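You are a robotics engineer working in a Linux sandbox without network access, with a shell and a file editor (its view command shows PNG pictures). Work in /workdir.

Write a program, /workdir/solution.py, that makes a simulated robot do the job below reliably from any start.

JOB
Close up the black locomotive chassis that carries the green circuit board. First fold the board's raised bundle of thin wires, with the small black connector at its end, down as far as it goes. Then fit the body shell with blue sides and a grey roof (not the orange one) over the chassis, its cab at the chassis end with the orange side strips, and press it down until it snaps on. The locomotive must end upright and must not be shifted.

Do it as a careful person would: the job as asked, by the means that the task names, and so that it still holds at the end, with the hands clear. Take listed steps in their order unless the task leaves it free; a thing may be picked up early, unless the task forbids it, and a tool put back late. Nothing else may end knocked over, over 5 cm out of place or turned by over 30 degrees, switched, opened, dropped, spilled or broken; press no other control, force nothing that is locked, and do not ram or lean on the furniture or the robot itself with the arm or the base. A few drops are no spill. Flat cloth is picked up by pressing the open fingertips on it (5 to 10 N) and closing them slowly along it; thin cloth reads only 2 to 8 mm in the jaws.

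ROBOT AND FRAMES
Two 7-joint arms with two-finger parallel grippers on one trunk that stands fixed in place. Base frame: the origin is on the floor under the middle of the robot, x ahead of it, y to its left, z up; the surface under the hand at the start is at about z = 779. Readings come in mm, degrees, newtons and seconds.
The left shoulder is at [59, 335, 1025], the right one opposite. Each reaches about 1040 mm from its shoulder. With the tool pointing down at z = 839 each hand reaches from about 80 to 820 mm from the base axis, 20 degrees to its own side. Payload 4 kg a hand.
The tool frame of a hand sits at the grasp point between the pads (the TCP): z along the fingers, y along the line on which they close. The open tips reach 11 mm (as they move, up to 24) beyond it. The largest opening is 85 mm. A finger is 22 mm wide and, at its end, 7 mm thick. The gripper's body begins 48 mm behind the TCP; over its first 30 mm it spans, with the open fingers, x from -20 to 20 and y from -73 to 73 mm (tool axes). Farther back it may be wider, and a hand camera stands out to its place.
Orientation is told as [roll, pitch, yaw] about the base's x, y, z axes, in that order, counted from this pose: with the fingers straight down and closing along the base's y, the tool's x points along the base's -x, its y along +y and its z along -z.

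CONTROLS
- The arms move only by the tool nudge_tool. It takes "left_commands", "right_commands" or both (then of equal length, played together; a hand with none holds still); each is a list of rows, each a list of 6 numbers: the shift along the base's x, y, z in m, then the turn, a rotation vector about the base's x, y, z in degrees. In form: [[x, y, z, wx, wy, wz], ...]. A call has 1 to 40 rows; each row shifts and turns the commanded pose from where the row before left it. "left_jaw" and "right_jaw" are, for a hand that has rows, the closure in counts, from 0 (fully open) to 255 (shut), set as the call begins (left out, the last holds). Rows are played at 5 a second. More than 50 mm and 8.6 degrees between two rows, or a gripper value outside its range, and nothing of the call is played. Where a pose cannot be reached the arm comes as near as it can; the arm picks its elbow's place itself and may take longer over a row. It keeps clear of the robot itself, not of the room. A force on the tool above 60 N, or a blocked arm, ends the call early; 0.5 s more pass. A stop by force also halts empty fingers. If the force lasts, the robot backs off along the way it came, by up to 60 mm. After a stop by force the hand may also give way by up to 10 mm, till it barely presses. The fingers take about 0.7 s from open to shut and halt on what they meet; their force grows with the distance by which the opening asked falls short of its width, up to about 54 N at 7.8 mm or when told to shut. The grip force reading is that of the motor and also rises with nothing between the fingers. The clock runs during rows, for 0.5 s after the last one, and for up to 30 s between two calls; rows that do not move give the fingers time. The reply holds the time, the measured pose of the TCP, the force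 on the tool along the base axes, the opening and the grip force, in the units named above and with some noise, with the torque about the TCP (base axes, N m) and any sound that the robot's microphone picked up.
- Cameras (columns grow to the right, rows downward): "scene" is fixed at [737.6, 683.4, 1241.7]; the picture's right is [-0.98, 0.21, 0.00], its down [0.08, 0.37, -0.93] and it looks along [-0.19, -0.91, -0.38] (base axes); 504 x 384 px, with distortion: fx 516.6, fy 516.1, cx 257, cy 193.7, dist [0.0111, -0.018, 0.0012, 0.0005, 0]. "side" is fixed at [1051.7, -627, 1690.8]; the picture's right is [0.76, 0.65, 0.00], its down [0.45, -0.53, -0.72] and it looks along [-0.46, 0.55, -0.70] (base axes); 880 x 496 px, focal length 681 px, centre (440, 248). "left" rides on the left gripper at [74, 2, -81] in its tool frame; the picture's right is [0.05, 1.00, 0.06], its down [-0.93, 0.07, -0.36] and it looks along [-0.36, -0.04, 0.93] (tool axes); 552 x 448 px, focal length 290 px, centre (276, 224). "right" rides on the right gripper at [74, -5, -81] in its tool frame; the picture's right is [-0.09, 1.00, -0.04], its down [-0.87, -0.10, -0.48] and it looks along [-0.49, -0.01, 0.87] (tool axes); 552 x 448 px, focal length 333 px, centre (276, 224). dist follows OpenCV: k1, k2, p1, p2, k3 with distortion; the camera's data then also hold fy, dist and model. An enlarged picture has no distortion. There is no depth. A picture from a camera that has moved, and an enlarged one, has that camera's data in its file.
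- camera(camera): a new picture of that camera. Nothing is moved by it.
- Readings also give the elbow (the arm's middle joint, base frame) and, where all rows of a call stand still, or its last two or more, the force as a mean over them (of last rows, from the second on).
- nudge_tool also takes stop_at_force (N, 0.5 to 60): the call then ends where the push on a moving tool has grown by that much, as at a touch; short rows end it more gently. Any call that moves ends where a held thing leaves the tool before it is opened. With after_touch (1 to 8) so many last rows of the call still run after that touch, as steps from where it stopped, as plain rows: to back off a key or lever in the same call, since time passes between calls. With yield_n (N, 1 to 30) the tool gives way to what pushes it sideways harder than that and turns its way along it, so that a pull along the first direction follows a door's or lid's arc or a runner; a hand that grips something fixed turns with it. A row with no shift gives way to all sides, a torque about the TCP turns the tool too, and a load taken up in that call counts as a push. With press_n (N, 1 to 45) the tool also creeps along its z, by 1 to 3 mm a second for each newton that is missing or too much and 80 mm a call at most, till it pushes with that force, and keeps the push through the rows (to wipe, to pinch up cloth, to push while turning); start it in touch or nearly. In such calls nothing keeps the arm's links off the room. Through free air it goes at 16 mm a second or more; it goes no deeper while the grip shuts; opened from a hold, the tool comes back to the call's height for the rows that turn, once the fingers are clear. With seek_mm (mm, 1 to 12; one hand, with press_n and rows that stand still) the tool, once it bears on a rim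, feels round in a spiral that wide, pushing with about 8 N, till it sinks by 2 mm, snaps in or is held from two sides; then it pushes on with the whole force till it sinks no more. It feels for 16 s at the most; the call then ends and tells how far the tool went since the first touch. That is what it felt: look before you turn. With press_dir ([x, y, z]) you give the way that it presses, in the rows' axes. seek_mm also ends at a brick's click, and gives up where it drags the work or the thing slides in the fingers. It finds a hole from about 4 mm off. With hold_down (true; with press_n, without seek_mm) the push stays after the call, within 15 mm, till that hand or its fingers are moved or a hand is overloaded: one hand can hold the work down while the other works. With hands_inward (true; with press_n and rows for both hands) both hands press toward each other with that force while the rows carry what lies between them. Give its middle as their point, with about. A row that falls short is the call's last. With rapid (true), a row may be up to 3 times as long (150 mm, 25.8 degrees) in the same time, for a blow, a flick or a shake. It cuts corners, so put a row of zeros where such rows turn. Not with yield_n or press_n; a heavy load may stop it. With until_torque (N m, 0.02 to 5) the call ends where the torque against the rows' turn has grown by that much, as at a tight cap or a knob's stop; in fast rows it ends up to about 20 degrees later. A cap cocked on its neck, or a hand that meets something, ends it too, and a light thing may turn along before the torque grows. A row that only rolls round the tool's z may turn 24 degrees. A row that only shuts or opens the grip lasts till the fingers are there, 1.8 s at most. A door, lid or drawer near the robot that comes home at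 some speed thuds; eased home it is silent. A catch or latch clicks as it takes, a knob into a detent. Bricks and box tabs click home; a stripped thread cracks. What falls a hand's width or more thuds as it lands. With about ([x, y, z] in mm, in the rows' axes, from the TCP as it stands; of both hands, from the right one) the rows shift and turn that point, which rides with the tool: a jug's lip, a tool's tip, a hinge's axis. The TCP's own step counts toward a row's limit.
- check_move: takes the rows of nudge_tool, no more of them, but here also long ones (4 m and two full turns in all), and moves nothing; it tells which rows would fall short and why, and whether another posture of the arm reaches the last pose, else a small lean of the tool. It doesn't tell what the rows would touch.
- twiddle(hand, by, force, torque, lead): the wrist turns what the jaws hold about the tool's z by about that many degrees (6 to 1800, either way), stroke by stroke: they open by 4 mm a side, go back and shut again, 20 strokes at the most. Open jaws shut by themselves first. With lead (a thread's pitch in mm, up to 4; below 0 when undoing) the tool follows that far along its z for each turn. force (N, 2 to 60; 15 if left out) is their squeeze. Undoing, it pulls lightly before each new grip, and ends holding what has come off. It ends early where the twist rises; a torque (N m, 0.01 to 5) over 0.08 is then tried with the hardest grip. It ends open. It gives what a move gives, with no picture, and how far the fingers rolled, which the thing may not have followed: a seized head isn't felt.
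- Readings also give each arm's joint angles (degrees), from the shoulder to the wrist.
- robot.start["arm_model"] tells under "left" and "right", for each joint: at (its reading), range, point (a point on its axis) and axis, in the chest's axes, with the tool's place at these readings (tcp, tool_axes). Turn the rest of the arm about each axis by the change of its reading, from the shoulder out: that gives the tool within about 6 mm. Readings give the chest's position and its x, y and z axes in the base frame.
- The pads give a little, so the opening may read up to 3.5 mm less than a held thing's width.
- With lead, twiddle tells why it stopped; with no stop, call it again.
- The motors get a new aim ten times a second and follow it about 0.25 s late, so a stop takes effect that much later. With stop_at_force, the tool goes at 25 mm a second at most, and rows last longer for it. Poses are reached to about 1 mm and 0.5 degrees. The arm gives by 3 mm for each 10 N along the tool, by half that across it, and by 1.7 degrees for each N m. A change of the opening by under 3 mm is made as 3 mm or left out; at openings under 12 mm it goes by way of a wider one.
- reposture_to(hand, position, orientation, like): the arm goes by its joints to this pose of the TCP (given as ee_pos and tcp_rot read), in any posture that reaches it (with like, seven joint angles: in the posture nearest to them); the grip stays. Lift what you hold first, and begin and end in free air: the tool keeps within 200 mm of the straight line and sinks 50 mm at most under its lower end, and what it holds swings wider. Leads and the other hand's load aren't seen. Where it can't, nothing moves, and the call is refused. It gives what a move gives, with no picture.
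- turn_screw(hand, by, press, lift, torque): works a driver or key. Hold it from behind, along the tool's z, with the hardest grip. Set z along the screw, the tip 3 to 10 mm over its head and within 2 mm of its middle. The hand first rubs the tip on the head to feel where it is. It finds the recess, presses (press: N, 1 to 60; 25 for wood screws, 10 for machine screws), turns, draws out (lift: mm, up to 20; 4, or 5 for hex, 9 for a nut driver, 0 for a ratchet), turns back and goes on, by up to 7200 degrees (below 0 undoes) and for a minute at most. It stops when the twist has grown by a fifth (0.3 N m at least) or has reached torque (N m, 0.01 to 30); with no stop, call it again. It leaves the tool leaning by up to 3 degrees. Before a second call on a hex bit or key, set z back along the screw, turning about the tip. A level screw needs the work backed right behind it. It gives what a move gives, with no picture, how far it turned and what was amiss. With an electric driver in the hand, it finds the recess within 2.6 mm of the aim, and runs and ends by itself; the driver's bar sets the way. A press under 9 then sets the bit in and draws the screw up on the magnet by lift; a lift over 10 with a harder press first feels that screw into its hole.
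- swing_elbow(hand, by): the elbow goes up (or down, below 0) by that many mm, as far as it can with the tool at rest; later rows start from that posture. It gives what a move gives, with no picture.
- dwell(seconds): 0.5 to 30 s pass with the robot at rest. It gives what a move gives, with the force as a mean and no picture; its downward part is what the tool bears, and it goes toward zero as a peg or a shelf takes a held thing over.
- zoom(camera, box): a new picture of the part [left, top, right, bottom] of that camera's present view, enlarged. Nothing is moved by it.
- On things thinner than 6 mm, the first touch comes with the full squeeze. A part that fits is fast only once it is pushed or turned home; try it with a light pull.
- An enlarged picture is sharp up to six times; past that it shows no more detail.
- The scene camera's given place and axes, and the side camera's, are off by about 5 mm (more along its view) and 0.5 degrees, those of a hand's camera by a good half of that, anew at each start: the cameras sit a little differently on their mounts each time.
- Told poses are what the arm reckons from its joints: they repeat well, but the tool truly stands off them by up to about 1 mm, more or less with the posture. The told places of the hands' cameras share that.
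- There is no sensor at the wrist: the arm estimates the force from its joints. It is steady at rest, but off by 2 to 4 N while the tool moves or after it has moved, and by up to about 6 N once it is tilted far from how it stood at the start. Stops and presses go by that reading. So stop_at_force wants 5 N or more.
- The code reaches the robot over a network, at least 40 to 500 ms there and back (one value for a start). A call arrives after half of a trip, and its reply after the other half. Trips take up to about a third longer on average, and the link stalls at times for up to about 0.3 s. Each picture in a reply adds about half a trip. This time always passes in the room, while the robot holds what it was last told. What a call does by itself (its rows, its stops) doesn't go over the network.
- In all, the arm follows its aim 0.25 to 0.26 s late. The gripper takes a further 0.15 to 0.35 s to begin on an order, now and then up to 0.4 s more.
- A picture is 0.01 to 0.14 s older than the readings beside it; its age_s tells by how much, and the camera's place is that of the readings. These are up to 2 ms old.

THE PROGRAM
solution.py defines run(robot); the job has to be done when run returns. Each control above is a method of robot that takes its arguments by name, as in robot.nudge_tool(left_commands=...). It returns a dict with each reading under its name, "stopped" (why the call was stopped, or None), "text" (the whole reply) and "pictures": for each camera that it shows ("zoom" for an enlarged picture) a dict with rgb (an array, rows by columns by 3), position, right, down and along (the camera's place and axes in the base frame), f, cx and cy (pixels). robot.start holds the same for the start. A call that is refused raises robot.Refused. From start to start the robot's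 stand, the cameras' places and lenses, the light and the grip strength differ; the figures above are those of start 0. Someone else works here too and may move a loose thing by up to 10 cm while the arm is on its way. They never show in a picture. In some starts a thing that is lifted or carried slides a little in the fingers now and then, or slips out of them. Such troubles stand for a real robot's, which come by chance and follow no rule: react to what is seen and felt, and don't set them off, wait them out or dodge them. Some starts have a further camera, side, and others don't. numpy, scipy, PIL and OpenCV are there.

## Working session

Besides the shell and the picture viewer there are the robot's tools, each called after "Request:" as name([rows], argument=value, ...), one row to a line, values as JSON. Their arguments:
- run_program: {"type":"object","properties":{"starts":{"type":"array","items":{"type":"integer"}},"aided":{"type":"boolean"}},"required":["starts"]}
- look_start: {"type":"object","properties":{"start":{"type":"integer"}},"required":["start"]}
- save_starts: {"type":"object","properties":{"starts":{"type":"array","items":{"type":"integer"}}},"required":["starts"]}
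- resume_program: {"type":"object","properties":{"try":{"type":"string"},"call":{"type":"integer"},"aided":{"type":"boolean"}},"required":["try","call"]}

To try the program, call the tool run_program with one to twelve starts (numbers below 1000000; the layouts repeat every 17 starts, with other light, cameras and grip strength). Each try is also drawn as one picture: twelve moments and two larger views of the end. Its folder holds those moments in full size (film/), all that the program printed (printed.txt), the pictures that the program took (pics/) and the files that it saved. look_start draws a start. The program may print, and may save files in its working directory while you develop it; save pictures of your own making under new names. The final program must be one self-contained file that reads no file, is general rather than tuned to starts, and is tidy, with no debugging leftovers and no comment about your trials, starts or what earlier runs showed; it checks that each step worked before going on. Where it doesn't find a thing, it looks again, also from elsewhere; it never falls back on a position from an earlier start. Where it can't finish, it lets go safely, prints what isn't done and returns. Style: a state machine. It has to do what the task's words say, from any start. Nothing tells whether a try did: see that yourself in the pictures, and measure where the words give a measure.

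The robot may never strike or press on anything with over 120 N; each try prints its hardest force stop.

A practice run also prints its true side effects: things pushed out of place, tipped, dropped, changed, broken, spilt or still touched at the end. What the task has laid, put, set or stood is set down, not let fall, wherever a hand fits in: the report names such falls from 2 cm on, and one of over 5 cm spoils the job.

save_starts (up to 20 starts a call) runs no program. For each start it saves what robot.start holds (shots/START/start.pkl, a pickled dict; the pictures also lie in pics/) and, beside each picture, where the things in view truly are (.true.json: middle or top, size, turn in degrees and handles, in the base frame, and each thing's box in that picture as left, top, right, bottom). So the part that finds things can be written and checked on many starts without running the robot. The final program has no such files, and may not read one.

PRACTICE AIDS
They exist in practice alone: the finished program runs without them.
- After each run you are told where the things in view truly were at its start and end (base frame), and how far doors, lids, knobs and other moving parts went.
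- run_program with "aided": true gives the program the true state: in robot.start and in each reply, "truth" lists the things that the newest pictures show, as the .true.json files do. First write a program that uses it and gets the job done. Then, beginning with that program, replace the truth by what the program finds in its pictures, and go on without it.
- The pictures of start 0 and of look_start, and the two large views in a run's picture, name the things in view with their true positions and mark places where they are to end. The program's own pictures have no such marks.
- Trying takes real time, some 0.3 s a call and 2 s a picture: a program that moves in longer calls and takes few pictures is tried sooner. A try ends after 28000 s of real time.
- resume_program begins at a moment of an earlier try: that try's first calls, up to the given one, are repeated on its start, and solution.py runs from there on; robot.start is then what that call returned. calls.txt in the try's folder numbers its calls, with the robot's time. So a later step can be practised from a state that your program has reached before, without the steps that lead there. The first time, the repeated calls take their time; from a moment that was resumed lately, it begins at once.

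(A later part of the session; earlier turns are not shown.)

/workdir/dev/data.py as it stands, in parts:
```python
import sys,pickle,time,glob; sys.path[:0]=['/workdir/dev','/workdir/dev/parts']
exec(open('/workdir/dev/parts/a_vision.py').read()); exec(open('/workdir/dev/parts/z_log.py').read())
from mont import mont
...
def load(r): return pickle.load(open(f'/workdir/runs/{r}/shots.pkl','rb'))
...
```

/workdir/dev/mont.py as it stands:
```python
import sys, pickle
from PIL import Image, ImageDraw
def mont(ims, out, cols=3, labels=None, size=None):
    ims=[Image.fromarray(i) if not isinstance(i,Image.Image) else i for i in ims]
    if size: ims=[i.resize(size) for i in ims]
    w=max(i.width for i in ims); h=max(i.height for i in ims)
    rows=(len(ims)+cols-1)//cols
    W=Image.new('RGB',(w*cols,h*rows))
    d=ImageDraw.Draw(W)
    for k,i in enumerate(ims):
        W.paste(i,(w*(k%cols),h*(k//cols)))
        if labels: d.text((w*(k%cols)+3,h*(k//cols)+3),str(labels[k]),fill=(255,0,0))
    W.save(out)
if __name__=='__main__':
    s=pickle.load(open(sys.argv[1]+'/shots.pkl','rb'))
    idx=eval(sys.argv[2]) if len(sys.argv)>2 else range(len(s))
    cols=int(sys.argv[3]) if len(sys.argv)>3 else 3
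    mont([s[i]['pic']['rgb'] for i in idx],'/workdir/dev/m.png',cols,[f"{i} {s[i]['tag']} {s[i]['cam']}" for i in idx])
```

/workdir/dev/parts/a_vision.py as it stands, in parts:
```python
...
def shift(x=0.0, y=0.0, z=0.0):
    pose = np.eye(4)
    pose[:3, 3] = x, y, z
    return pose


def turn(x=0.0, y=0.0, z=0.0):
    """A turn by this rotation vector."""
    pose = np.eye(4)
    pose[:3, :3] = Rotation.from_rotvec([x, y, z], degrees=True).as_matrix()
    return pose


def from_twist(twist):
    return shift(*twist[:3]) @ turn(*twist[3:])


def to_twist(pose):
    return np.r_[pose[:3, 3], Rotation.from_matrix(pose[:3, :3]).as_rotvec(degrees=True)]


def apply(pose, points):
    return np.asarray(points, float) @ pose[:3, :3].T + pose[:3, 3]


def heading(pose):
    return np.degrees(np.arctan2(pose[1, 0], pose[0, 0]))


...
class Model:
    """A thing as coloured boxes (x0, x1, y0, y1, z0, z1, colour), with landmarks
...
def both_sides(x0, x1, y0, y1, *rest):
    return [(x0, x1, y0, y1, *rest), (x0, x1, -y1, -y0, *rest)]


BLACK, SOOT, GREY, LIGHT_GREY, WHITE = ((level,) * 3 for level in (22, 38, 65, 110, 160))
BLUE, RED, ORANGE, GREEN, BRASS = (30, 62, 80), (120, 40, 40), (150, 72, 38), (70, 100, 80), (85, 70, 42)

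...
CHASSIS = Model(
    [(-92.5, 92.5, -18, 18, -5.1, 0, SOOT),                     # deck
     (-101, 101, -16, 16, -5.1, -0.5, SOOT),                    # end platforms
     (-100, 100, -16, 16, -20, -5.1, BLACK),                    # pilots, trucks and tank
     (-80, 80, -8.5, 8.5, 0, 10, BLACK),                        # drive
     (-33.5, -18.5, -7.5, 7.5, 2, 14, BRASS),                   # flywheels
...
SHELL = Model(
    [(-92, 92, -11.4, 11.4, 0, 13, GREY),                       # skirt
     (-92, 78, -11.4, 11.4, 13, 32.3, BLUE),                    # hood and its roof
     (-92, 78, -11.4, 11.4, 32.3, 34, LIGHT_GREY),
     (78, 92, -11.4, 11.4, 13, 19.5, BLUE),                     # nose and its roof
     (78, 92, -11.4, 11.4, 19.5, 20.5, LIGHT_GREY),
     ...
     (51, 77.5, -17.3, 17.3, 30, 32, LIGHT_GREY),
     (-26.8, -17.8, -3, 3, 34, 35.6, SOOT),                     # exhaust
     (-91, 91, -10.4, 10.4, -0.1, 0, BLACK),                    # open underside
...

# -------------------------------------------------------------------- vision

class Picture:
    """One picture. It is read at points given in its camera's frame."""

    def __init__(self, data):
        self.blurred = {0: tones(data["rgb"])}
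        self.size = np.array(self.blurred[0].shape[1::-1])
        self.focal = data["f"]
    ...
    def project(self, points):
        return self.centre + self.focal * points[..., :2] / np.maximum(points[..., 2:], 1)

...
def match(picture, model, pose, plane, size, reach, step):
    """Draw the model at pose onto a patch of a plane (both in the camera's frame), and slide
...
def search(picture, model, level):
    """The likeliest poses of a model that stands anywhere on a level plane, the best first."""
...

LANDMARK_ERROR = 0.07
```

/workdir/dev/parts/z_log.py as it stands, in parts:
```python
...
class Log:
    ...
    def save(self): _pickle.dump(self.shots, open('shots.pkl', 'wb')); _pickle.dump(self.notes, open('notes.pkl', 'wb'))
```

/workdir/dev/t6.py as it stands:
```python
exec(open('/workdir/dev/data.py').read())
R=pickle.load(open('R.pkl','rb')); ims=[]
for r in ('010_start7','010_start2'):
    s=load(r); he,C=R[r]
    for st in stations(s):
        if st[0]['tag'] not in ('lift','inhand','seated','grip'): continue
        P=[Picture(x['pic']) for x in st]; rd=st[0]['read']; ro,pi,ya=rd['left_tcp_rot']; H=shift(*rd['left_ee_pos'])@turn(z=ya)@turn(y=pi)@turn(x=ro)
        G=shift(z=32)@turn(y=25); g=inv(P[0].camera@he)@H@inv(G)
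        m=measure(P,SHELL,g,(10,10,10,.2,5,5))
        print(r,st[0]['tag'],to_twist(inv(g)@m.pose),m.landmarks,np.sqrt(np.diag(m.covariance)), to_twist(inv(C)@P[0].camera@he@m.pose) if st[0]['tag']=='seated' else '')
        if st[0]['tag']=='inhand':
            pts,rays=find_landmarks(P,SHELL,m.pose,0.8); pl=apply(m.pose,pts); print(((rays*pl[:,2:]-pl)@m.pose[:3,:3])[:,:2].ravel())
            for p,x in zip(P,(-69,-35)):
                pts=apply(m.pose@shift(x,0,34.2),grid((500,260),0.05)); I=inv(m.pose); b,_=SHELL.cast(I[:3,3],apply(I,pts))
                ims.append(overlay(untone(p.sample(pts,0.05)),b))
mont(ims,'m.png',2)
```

View /workdir/dev/m.png

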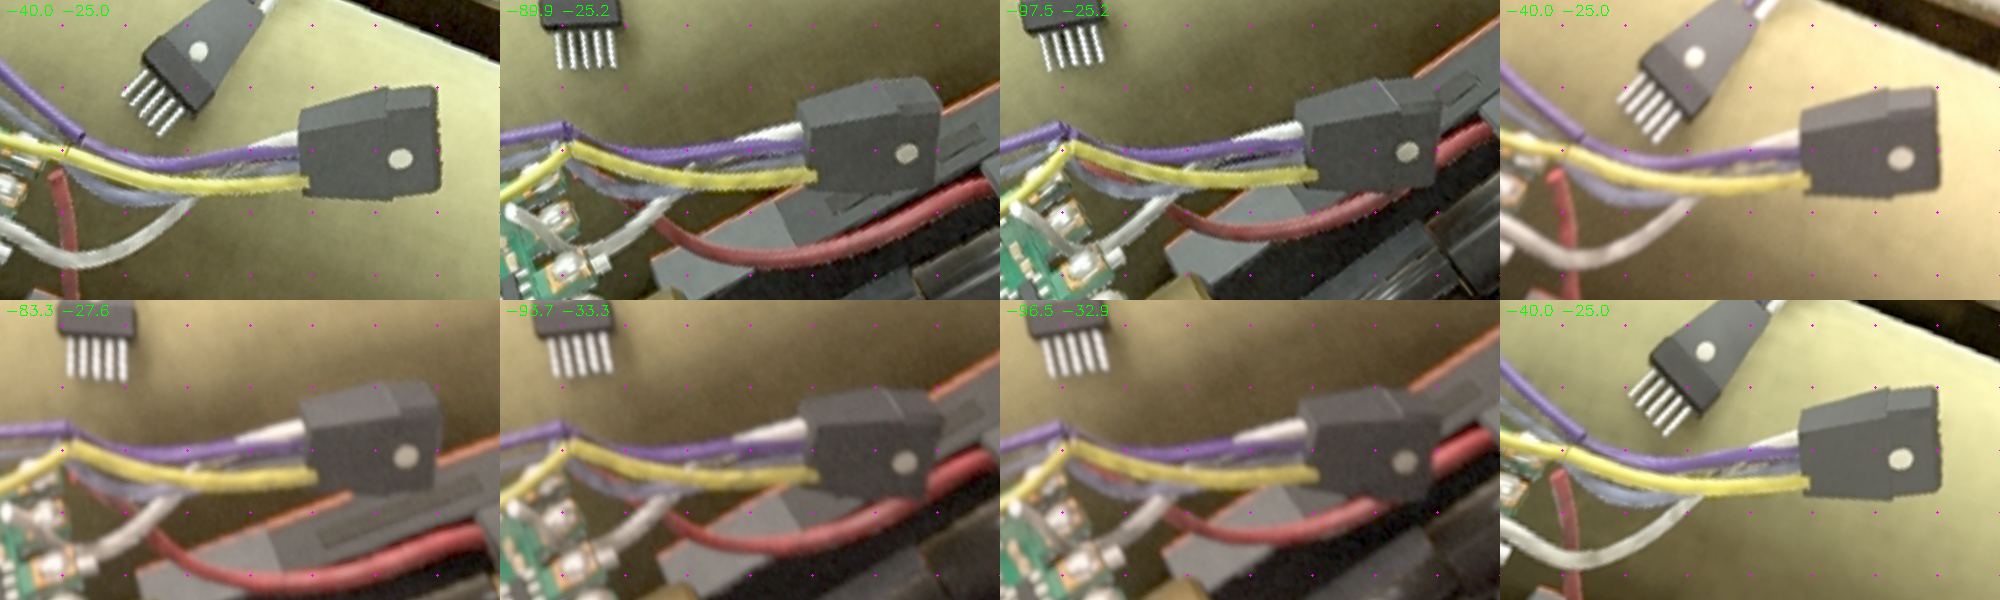

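```bash
cd /workdir/dev; python3 - <<'E'
s=open('parts/a_vision.py').read()
a=s.index("     (-26.8, -17.8"); b=s.index("# -------------------------------------------------------------------- vision")
s=s[:a]+'''     (-26.35, -17.35, -3, 3, 34, 35.4, SOOT),                   # exhaust
     (-91, 91, -10.4, 10.4, -0.1, 0, BLACK),                    # open underside
     *both_sides(-86.5, -41.3, 11.4, 11.7, 15.1, 29.7, SOOT),   # side grilles
     (-85.5, -45.6, -7.45, 7.45, 34, 34.2, SOOT),               # roof grille and its slats
     *((x - 0.25, x + 0.25, -7.3, 7.3, 34.2, 34.3, LIGHT_GREY) for x in np.linspace(-84.8, -46.6, 20))],
    [*((x, y, 34.2, 2.6) for x in (-84.8, -46.6) for y in (-7.45, 7.45)),
     *((x, y, z, 1.9) for x in (-86.5, -41.3) for y in (-11.7, 11.7) for z in (15.1, 29.7)),
     (-21.85, 0, 35.4, 6.5)],
    background=(140, 140, 140))

# The harness as seen from the side. Its origin is its hinge; x points to the connector.
HARNESS = Model(
    [(6, 19, -0.1, 0.1, -1.3, 0, PURPLE),
     (8, 20, -0.1, 0.2, -2.8, -1.6, YELLOW),
     (19, 30, -0.1, 0.1, -3.3, 4.5, BLACK),
     (26.4, 28, 0, 0.2, -1.2, 0.4, LIGHT_GREY)],
    [], background=SOOT)
HINGE = shift(40, -2, 30)
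FOLDED_SLOPE = 37                       # how far below level the harness points at its stop
DECK_HEIGHT = 37.3                      # of the chassis's origin above the bench


'''+s[b:]
s=s.replace('''BLUE, RED, ORANGE, GREEN, BRASS = (30, 62, 80), (120, 40, 40), (150, 72, 38), (70, 100, 80), (85, 70, 42)''','''RED, ORANGE, YELLOW, BRASS = (120, 40, 40), (150, 72, 38), (150, 140, 50), (85, 70, 42)
GREEN, BLUE, PURPLE = (70, 100, 80), (30, 62, 80), (65, 42, 100)''')
s=s.replace("\n\nLANDMARK_ERROR = 0.07\n","").replace("# -------------------------------------------------------------------- vision\n",'''# -------------------------------------------------------------------- vision

# Standard errors; those of a pose are along, then about, its x, y and z.
LANDMARK_ERROR = 0.07
MOUNT_ERROR = np.array([3, 3, 3, 0.3, 0.3, 0.3])
ARM_ERROR = np.array([0.2, 0.2, 0.2, 0.05, 0.05, 0.05])

''')
s+='''

def levelled(pose):
    return shift(*pose[:3, 3]) @ turn(z=heading(pose))


def calibrate(sightings):
    """From sightings of one level thing: how the camera truly sits against its told place,
    where the thing is, and the worst disagreement, in standard errors."""
    rough = levelled(sightings[-1].camera @ sightings[-1].pose)
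    weights = [inv(np.linalg.cholesky(seen.covariance + np.diag(ARM_ERROR ** 2))) for seen in sightings]

    def unpack(values):
        return from_twist(values[:6]), rough @ shift(*values[6:9]) @ turn(z=values[9])

    def misfits(values):
        correction, thing = unpack(values)
        return np.ravel([values[:6] / MOUNT_ERROR,
                         *(weight @ to_twist(inv(seen.camera @ correction @ seen.pose) @ thing)
                           for seen, weight in zip(sightings, weights))])

    fit = least_squares(misfits, np.zeros(10))
    return *unpack(fit.x), abs(fit.fun).max()
'''
open('parts/a_vision.py','w').write(s)
E
cat > parts/b_robot.py <<'E'


# ----------------------------------------------------------------- the robot

OPEN, AJAR, GRIP, SHUT = 110, 150, 208, 255     # jaw closures
FAST, CARRY, SLOW, CREEP = 40, 20, 5, 2.5       # mm a row
TOUCH = 6                                       # force that ends a guarded move


class Hand:
    def __init__(self, robot, side):
        self.robot, self.side, self.reply = robot, side, robot.start
        self.aim = self.pose
        self.sounds = ""

    @property
    def pose(self):
        """At the TCP, with z toward the wrist and y along the line on which the jaws close."""
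        roll, pitch, yaw = self.reply[self.side + "_tcp_rot"]
        return shift(*self.reply[self.side + "_ee_pos"]) @ turn(z=yaw) @ turn(y=pitch) @ turn(x=roll)

    @property
    def opening(self):
        return self.reply[self.side + "_width"]

    @property
    def force(self):
        return np.array(self.reply[self.side + "_force"])

    def rows(self, target, step):
        travel, angle = target[:3, 3] - self.aim[:3, 3], to_twist(target @ inv(self.aim))[3:]
        count = max(1, int(np.ceil(max(norm(travel), 5 * norm(angle)) / step)))
        return [(np.r_[travel / 1000, angle] / count).tolist()] * count

    def reaches(self, target):
        reply = self.robot.check_move(**{self.side + "_commands": self.rows(target, 3 * FAST)})
        return "fall short" not in reply["text"]

    def move(self, target, step=FAST, jaw=None, rest=0, **options):
        """Go straight to target and stay for rest rows. Tells whether nothing cut that short."""
        rows = self.rows(target, step) + [[0.0] * 6] * rest
        if jaw is not None:
            options[self.side + "_jaw"] = jaw
        for first in range(0, len(rows), 40):
            self.reply = self.robot.nudge_tool(**{self.side + "_commands": rows[first:first + 40]}, **options)
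            self.sounds += str(self.reply.get("heard", ""))
            if self.reply["stopped"] or "out of reach" in self.reply["text"]:
                self.aim = self.pose
                return False
        self.aim = target
        return True

    def set_jaw(self, closure):
        self.move(self.aim, jaw=closure, rest=6)

    def rise_to(self, height, step=CARRY):
        return self.aim[2, 3] >= height or self.move(shift(z=height - self.aim[2, 3]) @ self.aim, step)

    def settle(self, target):
        """Reach target closely in heading and across the jaws. The arm ignores very small
        steps, so each correction backs off and comes in again."""
        for _ in range(5):
            miss = to_twist(self.pose @ inv(target))[3:]
            if abs(miss[2]) < 0.15 and norm(miss) < 0.4:
                break
            self.move(shift(z=6) @ target @ turn(y=2))
            self.move(target, SLOW)
            self.aim = self.aim @ turn(*0.5 * to_twist(inv(target) @ self.pose)[3:])
        for _ in range(4):
            self.move(shift(z=7) @ target)
            self.move(target, CREEP)
            miss = self.pose[:3, 3] - target[:3, 3]
            if abs(miss @ target[:3, 1]) < 0.25:
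                break
            self.aim = shift(*0.7 * miss) @ self.aim


class Eye:
    """The camera on a hand. It takes and gives poses in the base frame."""

    GAZE = np.radians(18)       # from the fingers' direction to the middle of the view they leave free

    def __init__(self, robot, hand):
        self.robot, self.hand = robot, hand
        self.lens = Picture(robot.start["pictures"][hand.side])
        self.told_mount = inv(hand.pose) @ self.lens.camera
        self.correction = np.eye(4)

    def viewpoint(self, target, distance, aside=0.0):
        """The hand's pose, turned like target, that has target's origin in free view."""
        line = np.array([distance * np.sin(self.GAZE), -aside, -distance * np.cos(self.GAZE)])
        return target @ shift(*-line - (self.told_mount @ self.correction)[:3, 3])

    def zoom(self, point, radius):
        """A picture of what lies within radius of a point."""
        point = apply(inv(self.hand.pose @ self.told_mount @ self.correction), point)
        share = 2 * radius * self.lens.focal / max(point[2], 1) / self.lens.size.min()
        half = np.clip(share, 1 / 6, 1) * self.lens.size / 2
        middle = np.clip(self.lens.project(point), half, self.lens.size - half)
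        box = np.r_[middle - half, middle + half].round().astype(int).tolist()
        return Picture(self.robot.zoom(camera=self.hand.side, box=box)["pictures"]["zoom"])

    def close_ups(self, pose, spots):
        return [self.zoom(apply(pose, spot[:3]), spot[3]) for spot in spots]

    def place_of(self, view):
        return view.camera @ self.correction

    def pose_of(self, sighting):
        return self.place_of(sighting) @ sighting.pose

    def candidates(self, model, height):
        """Where in the present view the model may stand at this height, the likeliest first."""
        picture = Picture(self.robot.camera(camera=self.hand.side)["pictures"][self.hand.side])
        camera = self.place_of(picture)
        poses = []
        for likeness, pose in search(picture, model, inv(camera) @ shift(*camera[:2, 3], height)):
            if likeness > 0.4 and all(norm(to_twist(inv(pose) @ other)) > 25 for other in poses):
                poses.append(pose)
        return [camera @ pose for pose in poses[:3]]

    def align(self, model, rough):
        picture = self.zoom(rough[:3, 3], 130)
        camera = self.place_of(picture)
        return camera @ align(picture, model, inv(camera) @ rough, 20)[1]

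    def measure(self, pictures, model, guess, doubt):
        return measure(pictures, model, inv(self.place_of(pictures[0])) @ guess, doubt)
E
cat > parts/c_job.py <<'E'


# ------------------------------------------------------------------- the job

BENCH_HEIGHT = 779                      # nominal, for the first search only
WORK_AREA = (700, 50)
SEARCH_OFFSETS = ((0, 0), (-130, 0), (130, 0), (0, 220), (0, -220), (-200, 220), (-200, -220), (0, 440))
RIGHT_HAND_REST = shift(330, -420, 1100)

# Close-ups (x, y, z, radius) in a thing's own frame.
CHASSIS_SPOTS = [(x, 10, 8, 42) for x in (-66, 0, 66)]
HARNESS_SPOTS = [(55, 5, 15, 42)]
SHELL_SPOTS = [(-54, 0, 28, 46)]
HELD_SHELL_SPOTS = [(-52, 0, 34, 44)]

# How far a guessed pose may be off.
ROUGHLY_KNOWN = (10, 10, 10, 0.7, 0.7, 5)
STANDING = (5, 5, 1.5, 0.1, 0.1, 3)
BETWEEN_PADS = (10, 2, 10, 0.1, 10, 1)

FROM_THE_SIDE = turn(z=-90) @ turn(y=-30)       # the hand against the chassis, to look and to fold
FINGERTIP = shift(-4, 0, -24)                   # the spot on the shut fingers that folds the harness
GRIP_POINT = shift(-6, 0, 33)                   # on the shell
LEANS = (25, 32, 39, 45, 50)                    # of the wrist toward the cab; more lean reaches farther
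HOOD_WIDTH = 22.8
CARRY_HEIGHT, HOVER_HEIGHT = 42, 35             # of the shell's rim above its seat
PRESS_LIMIT = 50
# Sideways shifts and turns to try in order while the shell's rim lands on something.
FIT_OFFSETS = ((0, 0), (0, 0), (0.5, 0), (-0.5, 0), (0, 0), (0, 0.35), (0, -0.35), (1, 0), (-1, 0))


class State(Enum):
    CLEAR_THE_WAY = auto()
    FIND_CHASSIS = auto()
    SURVEY_CHASSIS = auto()
    CHECK_HARNESS = auto()
    FOLD_HARNESS = auto()
    FIND_SHELL = auto()
    PICK_SHELL = auto()
    SIGHT_SEAT = auto()
    LOWER_SHELL = auto()
    PRESS_SHELL = auto()
    CHECK_FIT = auto()
    REGRIP_SHELL = auto()
    WITHDRAW = auto()
    DONE = auto()


class Job:
    """Each state is the method of its name, which gives the next state."""

    VISITS = {State.LOWER_SHELL: 20, State.SIGHT_SEAT: 14, State.FIND_SHELL: 10, State.PICK_SHELL: 10}
    USUAL_VISITS = 6

    def __init__(self, robot):
        self.robot = robot
        self.hand = Hand(robot, "left")
        self.eye = Eye(robot, self.hand)
        self.visits = dict.fromkeys(State, 0)
        self.sightings = []
        self.chassis = None             # poses in the base frame, as last seen
        self.shell = None
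        self.grasp = None               # the hand on the shell, as planned
        self.held = None                # the shell in the hand, as last seen
        self.fold_depth = None
        self.fold_resisted = False
        self.folded = False
        self.fitted = False

    def run(self):
        state = State.CLEAR_THE_WAY
        while state is not State.DONE:
            self.visits[state] += 1
            if self.visits[state] > self.VISITS.get(state, self.USUAL_VISITS):
                state = State.WITHDRAW
            try:
                state = getattr(self, state.name.lower())()
            except self.robot.Refused as refusal:
                print("The robot refused a call:", refusal)
                state = State.DONE if state is State.WITHDRAW else State.WITHDRAW
        if not self.folded:
            print("Not done: the wire bundle is not folded down.")
        if not self.fitted:
            print("Not done: the blue shell is not snapped onto the chassis.")

    # ---- looking

    def scan(self, model, middle, height):
        """Look over the bench, from middle outward, and yield where the model may stand."""
        for offset in SEARCH_OFFSETS:
            view = self.eye.viewpoint(shift(*np.add(middle, offset), height) @ turn(y=-15), 420)
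            if self.hand.reaches(view) and self.hand.move(view, jaw=SHUT, rest=2):
                for rough in self.eye.candidates(model, height):
                    yield self.eye.align(model, rough)

    def look(self, model, guess, spots, doubt):
        return self.eye.measure(self.eye.close_ups(guess, spots), model, guess, doubt)

    def side_view(self, swing=0):
        return self.eye.viewpoint(self.chassis @ shift(z=10) @ turn(y=swing) @ FROM_THE_SIDE, 205)

    def top_view(self):
        """Beside the chassis, with the hand turned as it will be for the fit."""
        lean = to_twist(self.grasp)[4]
        distance = 175 / np.cos(np.radians(lean) - Eye.GAZE)
        return self.eye.viewpoint(self.chassis @ shift(z=10) @ turn(y=lean), distance, aside=85)

    def update_chassis(self, pictures, landmarks):
        seen = self.eye.measure(pictures, CHASSIS, self.chassis, STANDING)
        if seen.landmarks >= landmarks:
            self.chassis = levelled(self.eye.pose_of(seen))
        return seen.landmarks >= landmarks

    def update_shell(self, guess):
        seen = self.look(SHELL, guess, SHELL_SPOTS, STANDING)
        if seen.landmarks >= 5:
            self.shell = levelled(self.eye.pose_of(seen))
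        return seen.landmarks >= 5

    def holding(self):
        return abs(self.hand.opening - HOOD_WIDTH) < 3.5

    def update_held(self):
        """See how the shell sits in the fingers, where it may have slid or swung."""
        if not self.holding():
            return False
        guess = self.hand.pose @ self.held
        pictures = self.eye.close_ups(guess, HELD_SHELL_SPOTS)
        for swing in (0, -8, 8, -16, 16):
            for slide in (0, -6, 6, -12, 12):
                trial = guess @ GRIP_POINT @ turn(y=swing) @ shift(slide) @ inv(GRIP_POINT)
                seen = self.eye.measure(pictures, SHELL, trial, BETWEEN_PADS)
                if seen.landmarks >= 5:
                    self.held = inv(self.hand.pose) @ self.eye.pose_of(seen)
                    return True
                if len(pictures) == 1:
                    pictures.append(self.eye.zoom(apply(guess, HELD_SHELL_SPOTS[0][:3]), 75))
        return False

    # ---- handling

    def seat(self, height=0.0, aside=0.0, spin=0.0):
        """The hand's pose that has the held shell this far off its seat."""
        return self.chassis @ shift(0, aside, height) @ turn(z=spin) @ inv(self.held)

    def rise_clear(self):
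        return self.hand.rise_to(self.chassis[2, 3] + CARRY_HEIGHT + GRIP_POINT[2, 3])

    def take_hold(self):
        """Come down round the shell and grip it, provided it stays where it was seen."""
        self.hand.move(shift(z=70) @ self.shell @ self.grasp, jaw=OPEN, rest=2)
        if not self.update_shell(self.shell):
            return False
        expected = self.shell
        self.hand.move(shift(z=35) @ expected @ self.grasp, CARRY)
        if not (self.hand.move(expected @ self.grasp, SLOW, rest=1, stop_at_force=TOUCH + 2)
                and self.update_shell(expected) and norm(to_twist(inv(expected) @ self.shell)) < 4):
            return False
        self.hand.set_jaw(GRIP)
        self.held = inv(self.grasp)
        return self.holding()

    def let_go(self):
        if self.held is not None:
            self.hand.set_jaw(AJAR)
            self.held = None
        self.rise_clear()

    def put_back(self):
        """Stand the shell, if it is still held, where it was picked up."""
        if self.holding():
            place = self.shell @ inv(self.held)
            self.rise_clear()
            if self.hand.move(shift(z=self.hand.aim[2, 3] - place[2, 3]) @ place, CARRY):
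                self.hand.move(place, SLOW, stop_at_force=TOUCH)
        self.let_go()
        return State.FIND_SHELL

    # ---- states

    def clear_the_way(self):
        Hand(self.robot, "right").move(RIGHT_HAND_REST)
        return State.FIND_CHASSIS

    def find_chassis(self):
        for guess in self.scan(CHASSIS, WORK_AREA, BENCH_HEIGHT + DECK_HEIGHT):
            seen = self.look(CHASSIS, guess, CHASSIS_SPOTS, ROUGHLY_KNOWN)
            if seen.landmarks >= 10:
                self.sightings = [seen]
                self.chassis = levelled(self.eye.pose_of(seen))
                return State.SURVEY_CHASSIS
        return State.WITHDRAW

    def survey_chassis(self):
        """See the chassis from three directions, which also tells how the camera sits."""
        with_margin = shift(x=12, z=CARRY_HEIGHT) @ self.chassis @ GRIP_POINT
        lean = next((lean for lean in LEANS if self.hand.reaches(with_margin @ turn(y=lean))), LEANS[-1])
        self.grasp = GRIP_POINT @ turn(y=lean)
        for view in (self.side_view(), self.side_view(swing=35), self.top_view()):
            self.hand.move(view, rest=2)
            pictures = self.eye.close_ups(self.chassis, CHASSIS_SPOTS)
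            seen = self.eye.measure(pictures, CHASSIS, self.chassis, ROUGHLY_KNOWN)
            if seen.landmarks < 9:
                seen = self.eye.measure(pictures, CHASSIS, self.eye.align(CHASSIS, self.chassis), ROUGHLY_KNOWN)
            self.sightings.append(seen)
            correction, chassis, disagreement = calibrate(self.sightings)
            if seen.landmarks < 9 or disagreement > 6:
                self.rise_clear()
                return State.FIND_CHASSIS
            self.eye.correction, self.chassis = correction, chassis
        return State.CHECK_HARNESS

    def check_harness(self):
        self.hand.move(self.eye.viewpoint(self.chassis @ shift(50, 0, 15) @ FROM_THE_SIDE, 170), jaw=SHUT, rest=2)
        pictures = self.eye.close_ups(self.chassis, HARNESS_SPOTS)
        if not self.update_chassis(pictures, 6):
            return State.FIND_CHASSIS
        hinge = inv(self.eye.place_of(pictures[0])) @ self.chassis @ HINGE
        to_go = FOLDED_SLOPE - harness_slope(pictures[0], hinge)
        self.folded = to_go <= (6 if self.fold_resisted else 1.5)
        if self.folded:
            return State.FIND_SHELL
        # The first push stops well short; after it the harness turns 3 degrees for each mm.
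        self.fold_depth = 25 if self.fold_depth is None else self.fold_depth - np.clip(to_go / 3, 0.7, 4)
        return State.FOLD_HARNESS

    def fold_harness(self):
        """Push the connector down with the shut fingertips, following its arc."""
        def fingertip_at(height):
            along = 59.5 - 0.3 * max(0, 31 - height)
            return self.chassis @ shift(along, HINGE[1, 3], height) @ FROM_THE_SIDE @ inv(FINGERTIP)

        self.hand.move(fingertip_at(54), CARRY)
        self.fold_resisted = not (self.hand.move(fingertip_at(31), SLOW, stop_at_force=TOUCH + 2) and
                                  self.hand.move(fingertip_at(self.fold_depth), CREEP, stop_at_force=TOUCH))
        self.hand.move(shift(z=30) @ self.hand.aim, CARRY)
        return State.CHECK_HARNESS

    def find_shell(self):
        self.rise_clear()
        bench = self.chassis[2, 3] - DECK_HEIGHT
        middle = self.chassis[:2, 3] - (180, 0) if self.shell is None else self.shell[:2, 3]
        for guess in self.scan(SHELL, middle, bench):
            if self.update_shell(self.eye.onto_level(guess, bench)):
                return State.PICK_SHELL
        return State.WITHDRAW

    def pick_shell(self):
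        if self.take_hold() and self.rise_clear():
            return State.SIGHT_SEAT
        return self.put_back()

    def sight_seat(self):
        self.rise_clear()
        self.hand.move(self.top_view(), CARRY, rest=2)
        if not self.update_held():
            return self.put_back()
        if not self.update_chassis(self.eye.close_ups(self.chassis, CHASSIS_SPOTS), 8):
            self.put_back()
            return State.FIND_CHASSIS
        self.hand.move(self.seat(CARRY_HEIGHT, aside=50), CARRY)
        return State.LOWER_SHELL

    def lower_shell(self):
        attempt = self.visits[State.LOWER_SHELL]
        offset = FIT_OFFSETS[(attempt - 1) % len(FIT_OFFSETS)]
        self.hand.move(self.seat(CARRY_HEIGHT, *offset), CARRY, rest=1)
        if not self.update_held():
            return self.put_back()
        self.hand.settle(self.seat(HOVER_HEIGHT, *offset))
        self.hand.sounds = ""
        self.free_force = self.hand.force
        self.hand.move(self.seat(-3, *offset), CREEP, stop_at_force=TOUCH)
        if not self.update_held():
            return self.put_back()
        ends = apply(inv(self.chassis) @ self.hand.pose @ self.held, [(-92, 0, 0), (92, 0, 0)])
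        if "snap" in self.hand.sounds or ends[:, 2].max() < 3.5:
            return State.PRESS_SHELL
        self.hand.rise_to(self.seat(HOVER_HEIGHT)[2, 3], SLOW)
        return State.LOWER_SHELL if attempt % 2 else State.SIGHT_SEAT

    def press_shell(self):
        """Build up the push until the snap. The arm gives sideways as well under it,
        which is steered against so that the locomotive stays in place."""
        start = self.hand.pose
        for _ in range(25):
            if "snap" in self.hand.sounds or (self.hand.force - self.free_force)[2] > PRESS_LIMIT:
                break
            drift = self.hand.pose[:3, 3] - start[:3, 3]
            if drift[2] < -6 or not self.hand.move(shift(*-drift[:2], -2.2) @ self.hand.aim, rest=1):
                break
        eased = start.copy()
        eased[2, 3] = self.hand.pose[2, 3]
        self.hand.move(eased, SLOW)
        self.let_go()
        return State.CHECK_FIT

    def check_fit(self):
        self.hand.move(self.side_view(), rest=2)
        pictures = self.eye.close_ups(self.chassis, CHASSIS_SPOTS + SHELL_SPOTS)
        chassis = self.eye.measure(pictures, CHASSIS, self.chassis, STANDING)
        shell = self.eye.measure(pictures, SHELL, self.eye.pose_of(chassis), (2, 0.2, 3, 0.1, 0.1, 0.1))
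        if shell.landmarks < 5:
            return State.FIND_SHELL
        gap = (inv(chassis.pose) @ shell.pose)[2, 3]
        self.fitted = gap < (1.5 if "snap" in self.hand.sounds else 0.4)
        return State.WITHDRAW if self.fitted else State.REGRIP_SHELL

    def regrip_shell(self):
        self.shell = self.chassis
        if self.take_hold():
            return State.PRESS_SHELL
        self.let_go()
        return State.CHECK_FIT

    def withdraw(self):
        if self.held is not None:
            self.put_back()
        if self.chassis is not None:
            self.rise_clear()
            self.hand.move(shift(-150, 0, 100) @ self.hand.aim)
        return State.DONE


def run(robot):
    Job(robot).run()
E
cat >> parts/a_vision.py <<'E'


def harness_slope(picture, hinge):
    """How far below level the harness points, given its hinge in the camera's frame."""
    def likeness(slope):
        pose = hinge @ turn(y=slope)
        return match(picture, HARNESS, pose, pose @ shift(18) @ turn(x=90), (12, 5), 0, 0.2)[0]

    return max(np.arange(-65, 50, 0.5), key=likeness)
E
cat >> parts/b_robot.py <<'E'

    def onto_level(self, pose, height):
        """The pose moved along the line of sight to a known height."""
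        line = pose[:3, 3] - (self.hand.pose @ self.told_mount @ self.correction)[:3, 3]
        return shift(*line * (height - pose[2, 3]) / line[2]) @ pose
E
cat > parts/z_debug.py <<'E'

def _wrap(obj, name, after):
    f = getattr(obj, name) if not isinstance(obj, dict) else obj[name]
    def g(*a, **k):
        out = f(*a, **k); after(out, *a, **k); return out
    if isinstance(obj, dict): obj[name] = g
    else: setattr(obj, name, g)
def run(robot):
    np.set_printoptions(precision=2, suppress=True, linewidth=200, floatmode='fixed', sign=' ')
    r = Log(robot); job = Job(r); G = globals(); lines = []
    import builtins
    def say(*a): lines.append(' '.join(str(x) for x in a))
    G['print'] = say
    names = {id(v): k for k, v in G.items() if isinstance(v, Model)}
    def tr():
        t = r.truth
        if 'wire harness' not in t or 'blue spare shell' not in t: return ''
        s = t['blue spare shell']
        return f"| harness {t['wire harness']['now']} {t.get('harness socket',{}).get('now')} shell {s['centre']} {s['yaw']} {s['tilt']} ch {t['locomotive chassis']['centre']}"
    seq = []
    for st in State:
        if st is State.DONE: continue
        def mk(st, f):
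            def g():
                r.tag = st.name; seq.append(st.name); say('==', st.name, 't', r.last['time'], 'shot', len(r.shots), tr()); return f()
            return g
        setattr(job, st.name.lower(), mk(st, getattr(job, st.name.lower())))
    def m_after(out, pictures, model, guess, doubt):
        say('  measure', names.get(id(model)), out.landmarks, to_twist(inv(guess) @ out.pose))
        r.notes.append(dict(kind='measure', tag=r.tag, model=names.get(id(model)), guess=guess, doubt=doubt, pose=out.pose, n=out.landmarks, shots=[p.index for p in pictures], corr=job.eye.correction, chassis=job.chassis))
    _wrap(Picture, '__init__', lambda o, self, d: setattr(self, 'index', len(r.shots) - 1))
    _wrap(G, 'measure', m_after)
    _wrap(G, 'search', lambda o, p, *a: say('  search', ' '.join('%.2f@%s' % (c[0], (p.camera @ c[1])[:3, 3].round().astype(int).tolist()) for c in o)))
    _wrap(G, 'calibrate', lambda o, s: say('  calib', to_twist(o[0]), to_twist(o[1]), '%.1f' % o[2]))
    _wrap(G, 'harness_slope', lambda o, *a: say('  harness angle', -63 - o))
    def rel(): return to_twist(inv(job.chassis) @ job.hand.pose @ job.held)
    _wrap(job, 'update_held', lambda o: say('  held', o, job.hand.opening, to_twist(job.grasp @ job.held), 'vs seat', rel()))
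    _wrap(job.hand, 'settle', lambda o, t: say('  settled', rel()))
    def mv(o, *a, **k):
        if r.tag in ('PRESS_SHELL',) and job.held is not None or 'stop_at_force' in k and job.held is not None: say('   mv', o, rel(), job.chassis[:3, :3].T @ job.hand.force)
        elif r.tag == 'FOLD_HARNESS' and 'stop_at_force' in k: say('   mv', o, (inv(job.chassis) @ job.hand.pose @ FINGERTIP)[:3, 3], job.chassis[:3, :3].T @ job.hand.force)
    _wrap(job.hand, 'move', mv)
    if 'HOOK' in G: HOOK(job, r, say)
    try: job.run()
    finally:
        say('end', tr()); r.save(); open('log.txt', 'w').write('\n'.join(lines) + '\n')
        builtins.print('folded', job.folded, 'fitted', job.fitted, 'sounds', job.hand.sounds, 'lean', None if job.grasp is None else round(to_twist(job.grasp)[4]), {k.name: v for k, v in job.visits.items() if v > 1})
E
cat > build.sh <<'E'
#!/bin/sh
cd /workdir/dev
if [ "$1" = final ]; then cat parts/a_vision.py parts/b_robot.py parts/c_job.py > ../solution.py
else cat parts/a_vision.py parts/b_robot.py parts/c_job.py parts/z_log.py parts/z_debug.py $1 > ../solution.py; fi
python3 -c "import sys; sys.dont_write_bytecode=True; sys.path.insert(0,'/workdir'); import solution" && wc -l ../solution.py
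E
chmod +x build.sh; ./build.sh
cat > t8.py <<'E'
exec(open('/workdir/dev/data.py').read())
R=pickle.load(open('R.pkl','rb'))
for r in ('010_start6','010_start7','010_start2'):
    s=load(r); he,C=R[r]
    for x in s:
        if x['tag'] in('h','h0'):
            p=Picture(x['pic']); m=measure([p],CHASSIS,inv(p.camera@he)@C,(5,5,1.5,.1,.1,3)); print(x['truth']['wire harness']['now'],x['truth']['harness socket']['now'],-63-harness_slope(p,m.pose@HINGE),m.landmarks)
E
python3 t8.py; python3 t6.py | grep inhand
```

```text
864 ../solution.py
-40.0 -25.0 -41.5 9
-89.9 -25.2 -89.5 9
-97.5 -25.2 -96.5 9
-40.0 -25.0 -41.0 10
-83.3 -27.6 -82.5 10
-93.7 -33.3 -92.5 10
-96.5 -32.9 -95.5 10
-40.0 -25.0 -41.5 9
-85.6 -27.9 -85.5 9
-93.7 -31.4 -93.0 9
-96.7 -32.4 -96.0 9
010_start7 inhand [ 0.25  0.54  0.56 -0.06 -0.38  0.15] 5 [ 0.26  0.14  0.62  0.19  0.44  0.08] 
010_start2 inhand [-2.82 -1.25  3.06  0.03 -0.38 -0.14] 7 [ 0.25  0.13  0.61  0.19  0.44  0.08] 
```

```bash
cd /workdir/dev; sed -i 's/for y in (-11.7, 11.7) for z in (15.1, 29.7)/for y in (-11.2, 11.2) for z in (15.1, 29.7)/; s/FOLDED_SLOPE = 37  /FOLDED_SLOPE = 36.2/' parts/a_vision.py; ./build.sh
```

```text
864 ../solution.py
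```

Request:
run_program(starts=[6,4], aided=true)

```text
start 6: the program ran to its end; ended at 286 s after 171 calls; force stops 0; side effects: none; picture: runs/012_start6/film.png
truly, at the start (base frame, mm): wire harness middle [807.0, 66.0, 850.0], turned to -40.0 degrees (shut -100.0, open 0.0); locomotive chassis middle [821.0, 17.0, 820.0], turned -71.0 degrees; blue spare shell middle [626.0, -77.0, 798.0], turned -56.0 degrees; throttle speed knob middle [711.0, 562.0, 835.0], turned to 0.0 degrees (shut 0.0, open 270.0); front truck middle [799.0, 83.0, 807.0], turned to -0.0 degrees (shut 0.0, open 4.0)
truly, at the end (base frame, mm): locomotive chassis middle [821.0, 17.0, 820.0], turned -71.0 degrees
truly, parts that move: wire harness turns from -100 (shut) to 0 (open) degrees: -40 at the start, -100.1 to -40 on the way, -99 at the end; throttle speed knob turns from 0 (shut) to 270 (open) degrees: 0 at the start, 0 to 0 on the way, 0 at the end; front truck turns from 0 (shut) to 4 (open) degrees: -0 at the start, -0 to 0.2 on the way, 0 at the end; motor flywheel turns from 0 (shut) to 360 (open) degrees: 0 at the start, 0 to 0 on the way, 0 at the end; rear truck turns from 0 (shut) to 4 (open) degrees: 0 at the start, 0 to 1.5 on the way, 0 at the end; harness socket turns from -25 (shut) to 90 (open) degrees: -25 at the start, -28.1 to -23.2 on the way, -25 at the end; orange motor lead turns from 0 (shut) to 40 (open) degrees: 0 at the start, 0 to 0 on the way, 0 at the end; front truck swivel turns from 0 (shut) to 9 (open) degrees: -0 at the start, -0 to 0.1 on the way, 0.1 at the end
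folded True fitted False sounds snap lean 39 {'CHECK_HARNESS': 5, 'FOLD_HARNESS': 4, 'FIND_SHELL': 4, 'PICK_SHELL': 3}

start 4: the program ran to its end; ended at 130 s after 104 calls; force stops 0; side effects: none; picture: runs/012_start4/film.png
truly, at the start (base frame, mm): wire harness middle [637.0, 147.0, 852.0], turned to -40.0 degrees (shut -100.0, open 0.0); locomotive chassis middle [652.0, 98.0, 821.0], turned -71.0 degrees; harness socket middle [634.0, 159.0, 858.0], turned to -25.0 degrees (shut -25.0, open 90.0); steel probe middle [580.0, 130.0, 784.0], turned -59.0 degrees; blue spare shell middle [463.0, 10.0, 799.0], turned -88.0 degrees; front truck swivel middle [630.0, 161.0, 812.0], turned to -0.0 degrees (shut 0.0, open 9.0); front truck middle [630.0, 164.0, 808.0], turned to -0.0 degrees (shut 0.0, open 4.0); five-pin plug middle [669.0, 153.0, 840.0], turned -54.0 degrees; roller stand middle [626.0, 176.0, 791.0], turned -71.0 degrees; headlight lead middle [693.0, 165.0, 850.0]; track cleaning block middle [622.0, 425.0, 791.0], turned -13.0 degrees; sound decoder middle [651.0, 100.0, 841.0], turned -71.0 degrees; roller stand middle [635.0, 147.0, 791.0], turned -71.0 degrees; motor flywheel middle [650.0, 103.0, 826.0], turned to 0.0 degrees (shut 0.0, open 360.0); rear lamp lead middle [700.0, 144.0, 844.0]; speaker lead middle [706.0, 143.0, 846.0]
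truly, at the end (base frame, mm): wire harness middle [638.0, 145.0, 842.0], turned to -99.6 degrees (shut -100.0, open 0.0); locomotive chassis middle [652.0, 98.0, 821.0], turned -71.0 degrees; sound decoder middle [651.0, 101.0, 841.0], turned -71.0 degrees; blue spare shell middle [651.0, 99.0, 837.0], turned -71.0 degrees; harness socket middle [634.0, 157.0, 835.0], turned to -23.1 degrees (shut -25.0, open 90.0); steel probe middle [580.0, 130.0, 784.0], turned -59.0 degrees; motor flywheel middle [650.0, 103.0, 826.0], turned to -0.2 degrees (shut 0.0, open 360.0); front truck swivel middle [630.0, 162.0, 812.0], turned to -0.1 degrees (shut 0.0, open 9.0); five-pin plug middle [669.0, 153.0, 840.0], turned -54.0 degrees; front truck middle [630.0, 164.0, 808.0], turned to -0.0 degrees (shut 0.0, open 4.0); roller stand middle [635.0, 147.0, 791.0], turned -72.0 degrees; roller stand middle [625.0, 176.0, 791.0], turned -72.0 degrees; rear truck swivel middle [671.0, 40.0, 812.0], turned to -0.4 degrees (shut 0.0, open 9.0); rear lamp lead middle [700.0, 144.0, 844.0]; rear truck leading wheelset middle [666.0, 55.0, 803.0], turned to -0.0 degrees (shut 0.0, open 360.0); rear truck middle [672.0, 37.0, 808.0], turned to 0.0 degrees (shut 0.0, open 4.0)
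truly, parts that move: wire harness turns from -100 (shut) to 0 (open) degrees: -40 at the start, -99.6 to -40 on the way, -99.6 at the end; harness socket turns from -25 (shut) to 90 (open) degrees: -25 at the start, -25 to -23.1 on the way, -23.1 at the end; front truck swivel turns from 0 (shut) to 9 (open) degrees: -0 at the start, -0.2 to 0.1 on the way, -0.1 at the end; front truck turns from 0 (shut) to 4 (open) degrees: -0 at the start, -0 to -0 on the way, -0 at the end; motor flywheel turns from 0 (shut) to 360 (open) degrees: 0 at the start, -0.2 to 0.3 on the way, -0.2 at the end; rear truck swivel turns from 0 (shut) to 9 (open) degrees: -0 at the start, -0.4 to 0.1 on the way, -0.4 at the end; rear truck turns from 0 (shut) to 4 (open) degrees: 0 at the start, 0 to 0.1 on the way, 0 at the end; rear coupler turns from 0 (shut) to 18 (open) degrees: 0 at the start, 0 to 0 on the way, 0 at the end
folded True fitted True sounds snap lean 25 {'CHECK_HARNESS': 3, 'FOLD_HARNESS': 2, 'SIGHT_SEAT': 2, 'LOWER_SHELL': 3}
```

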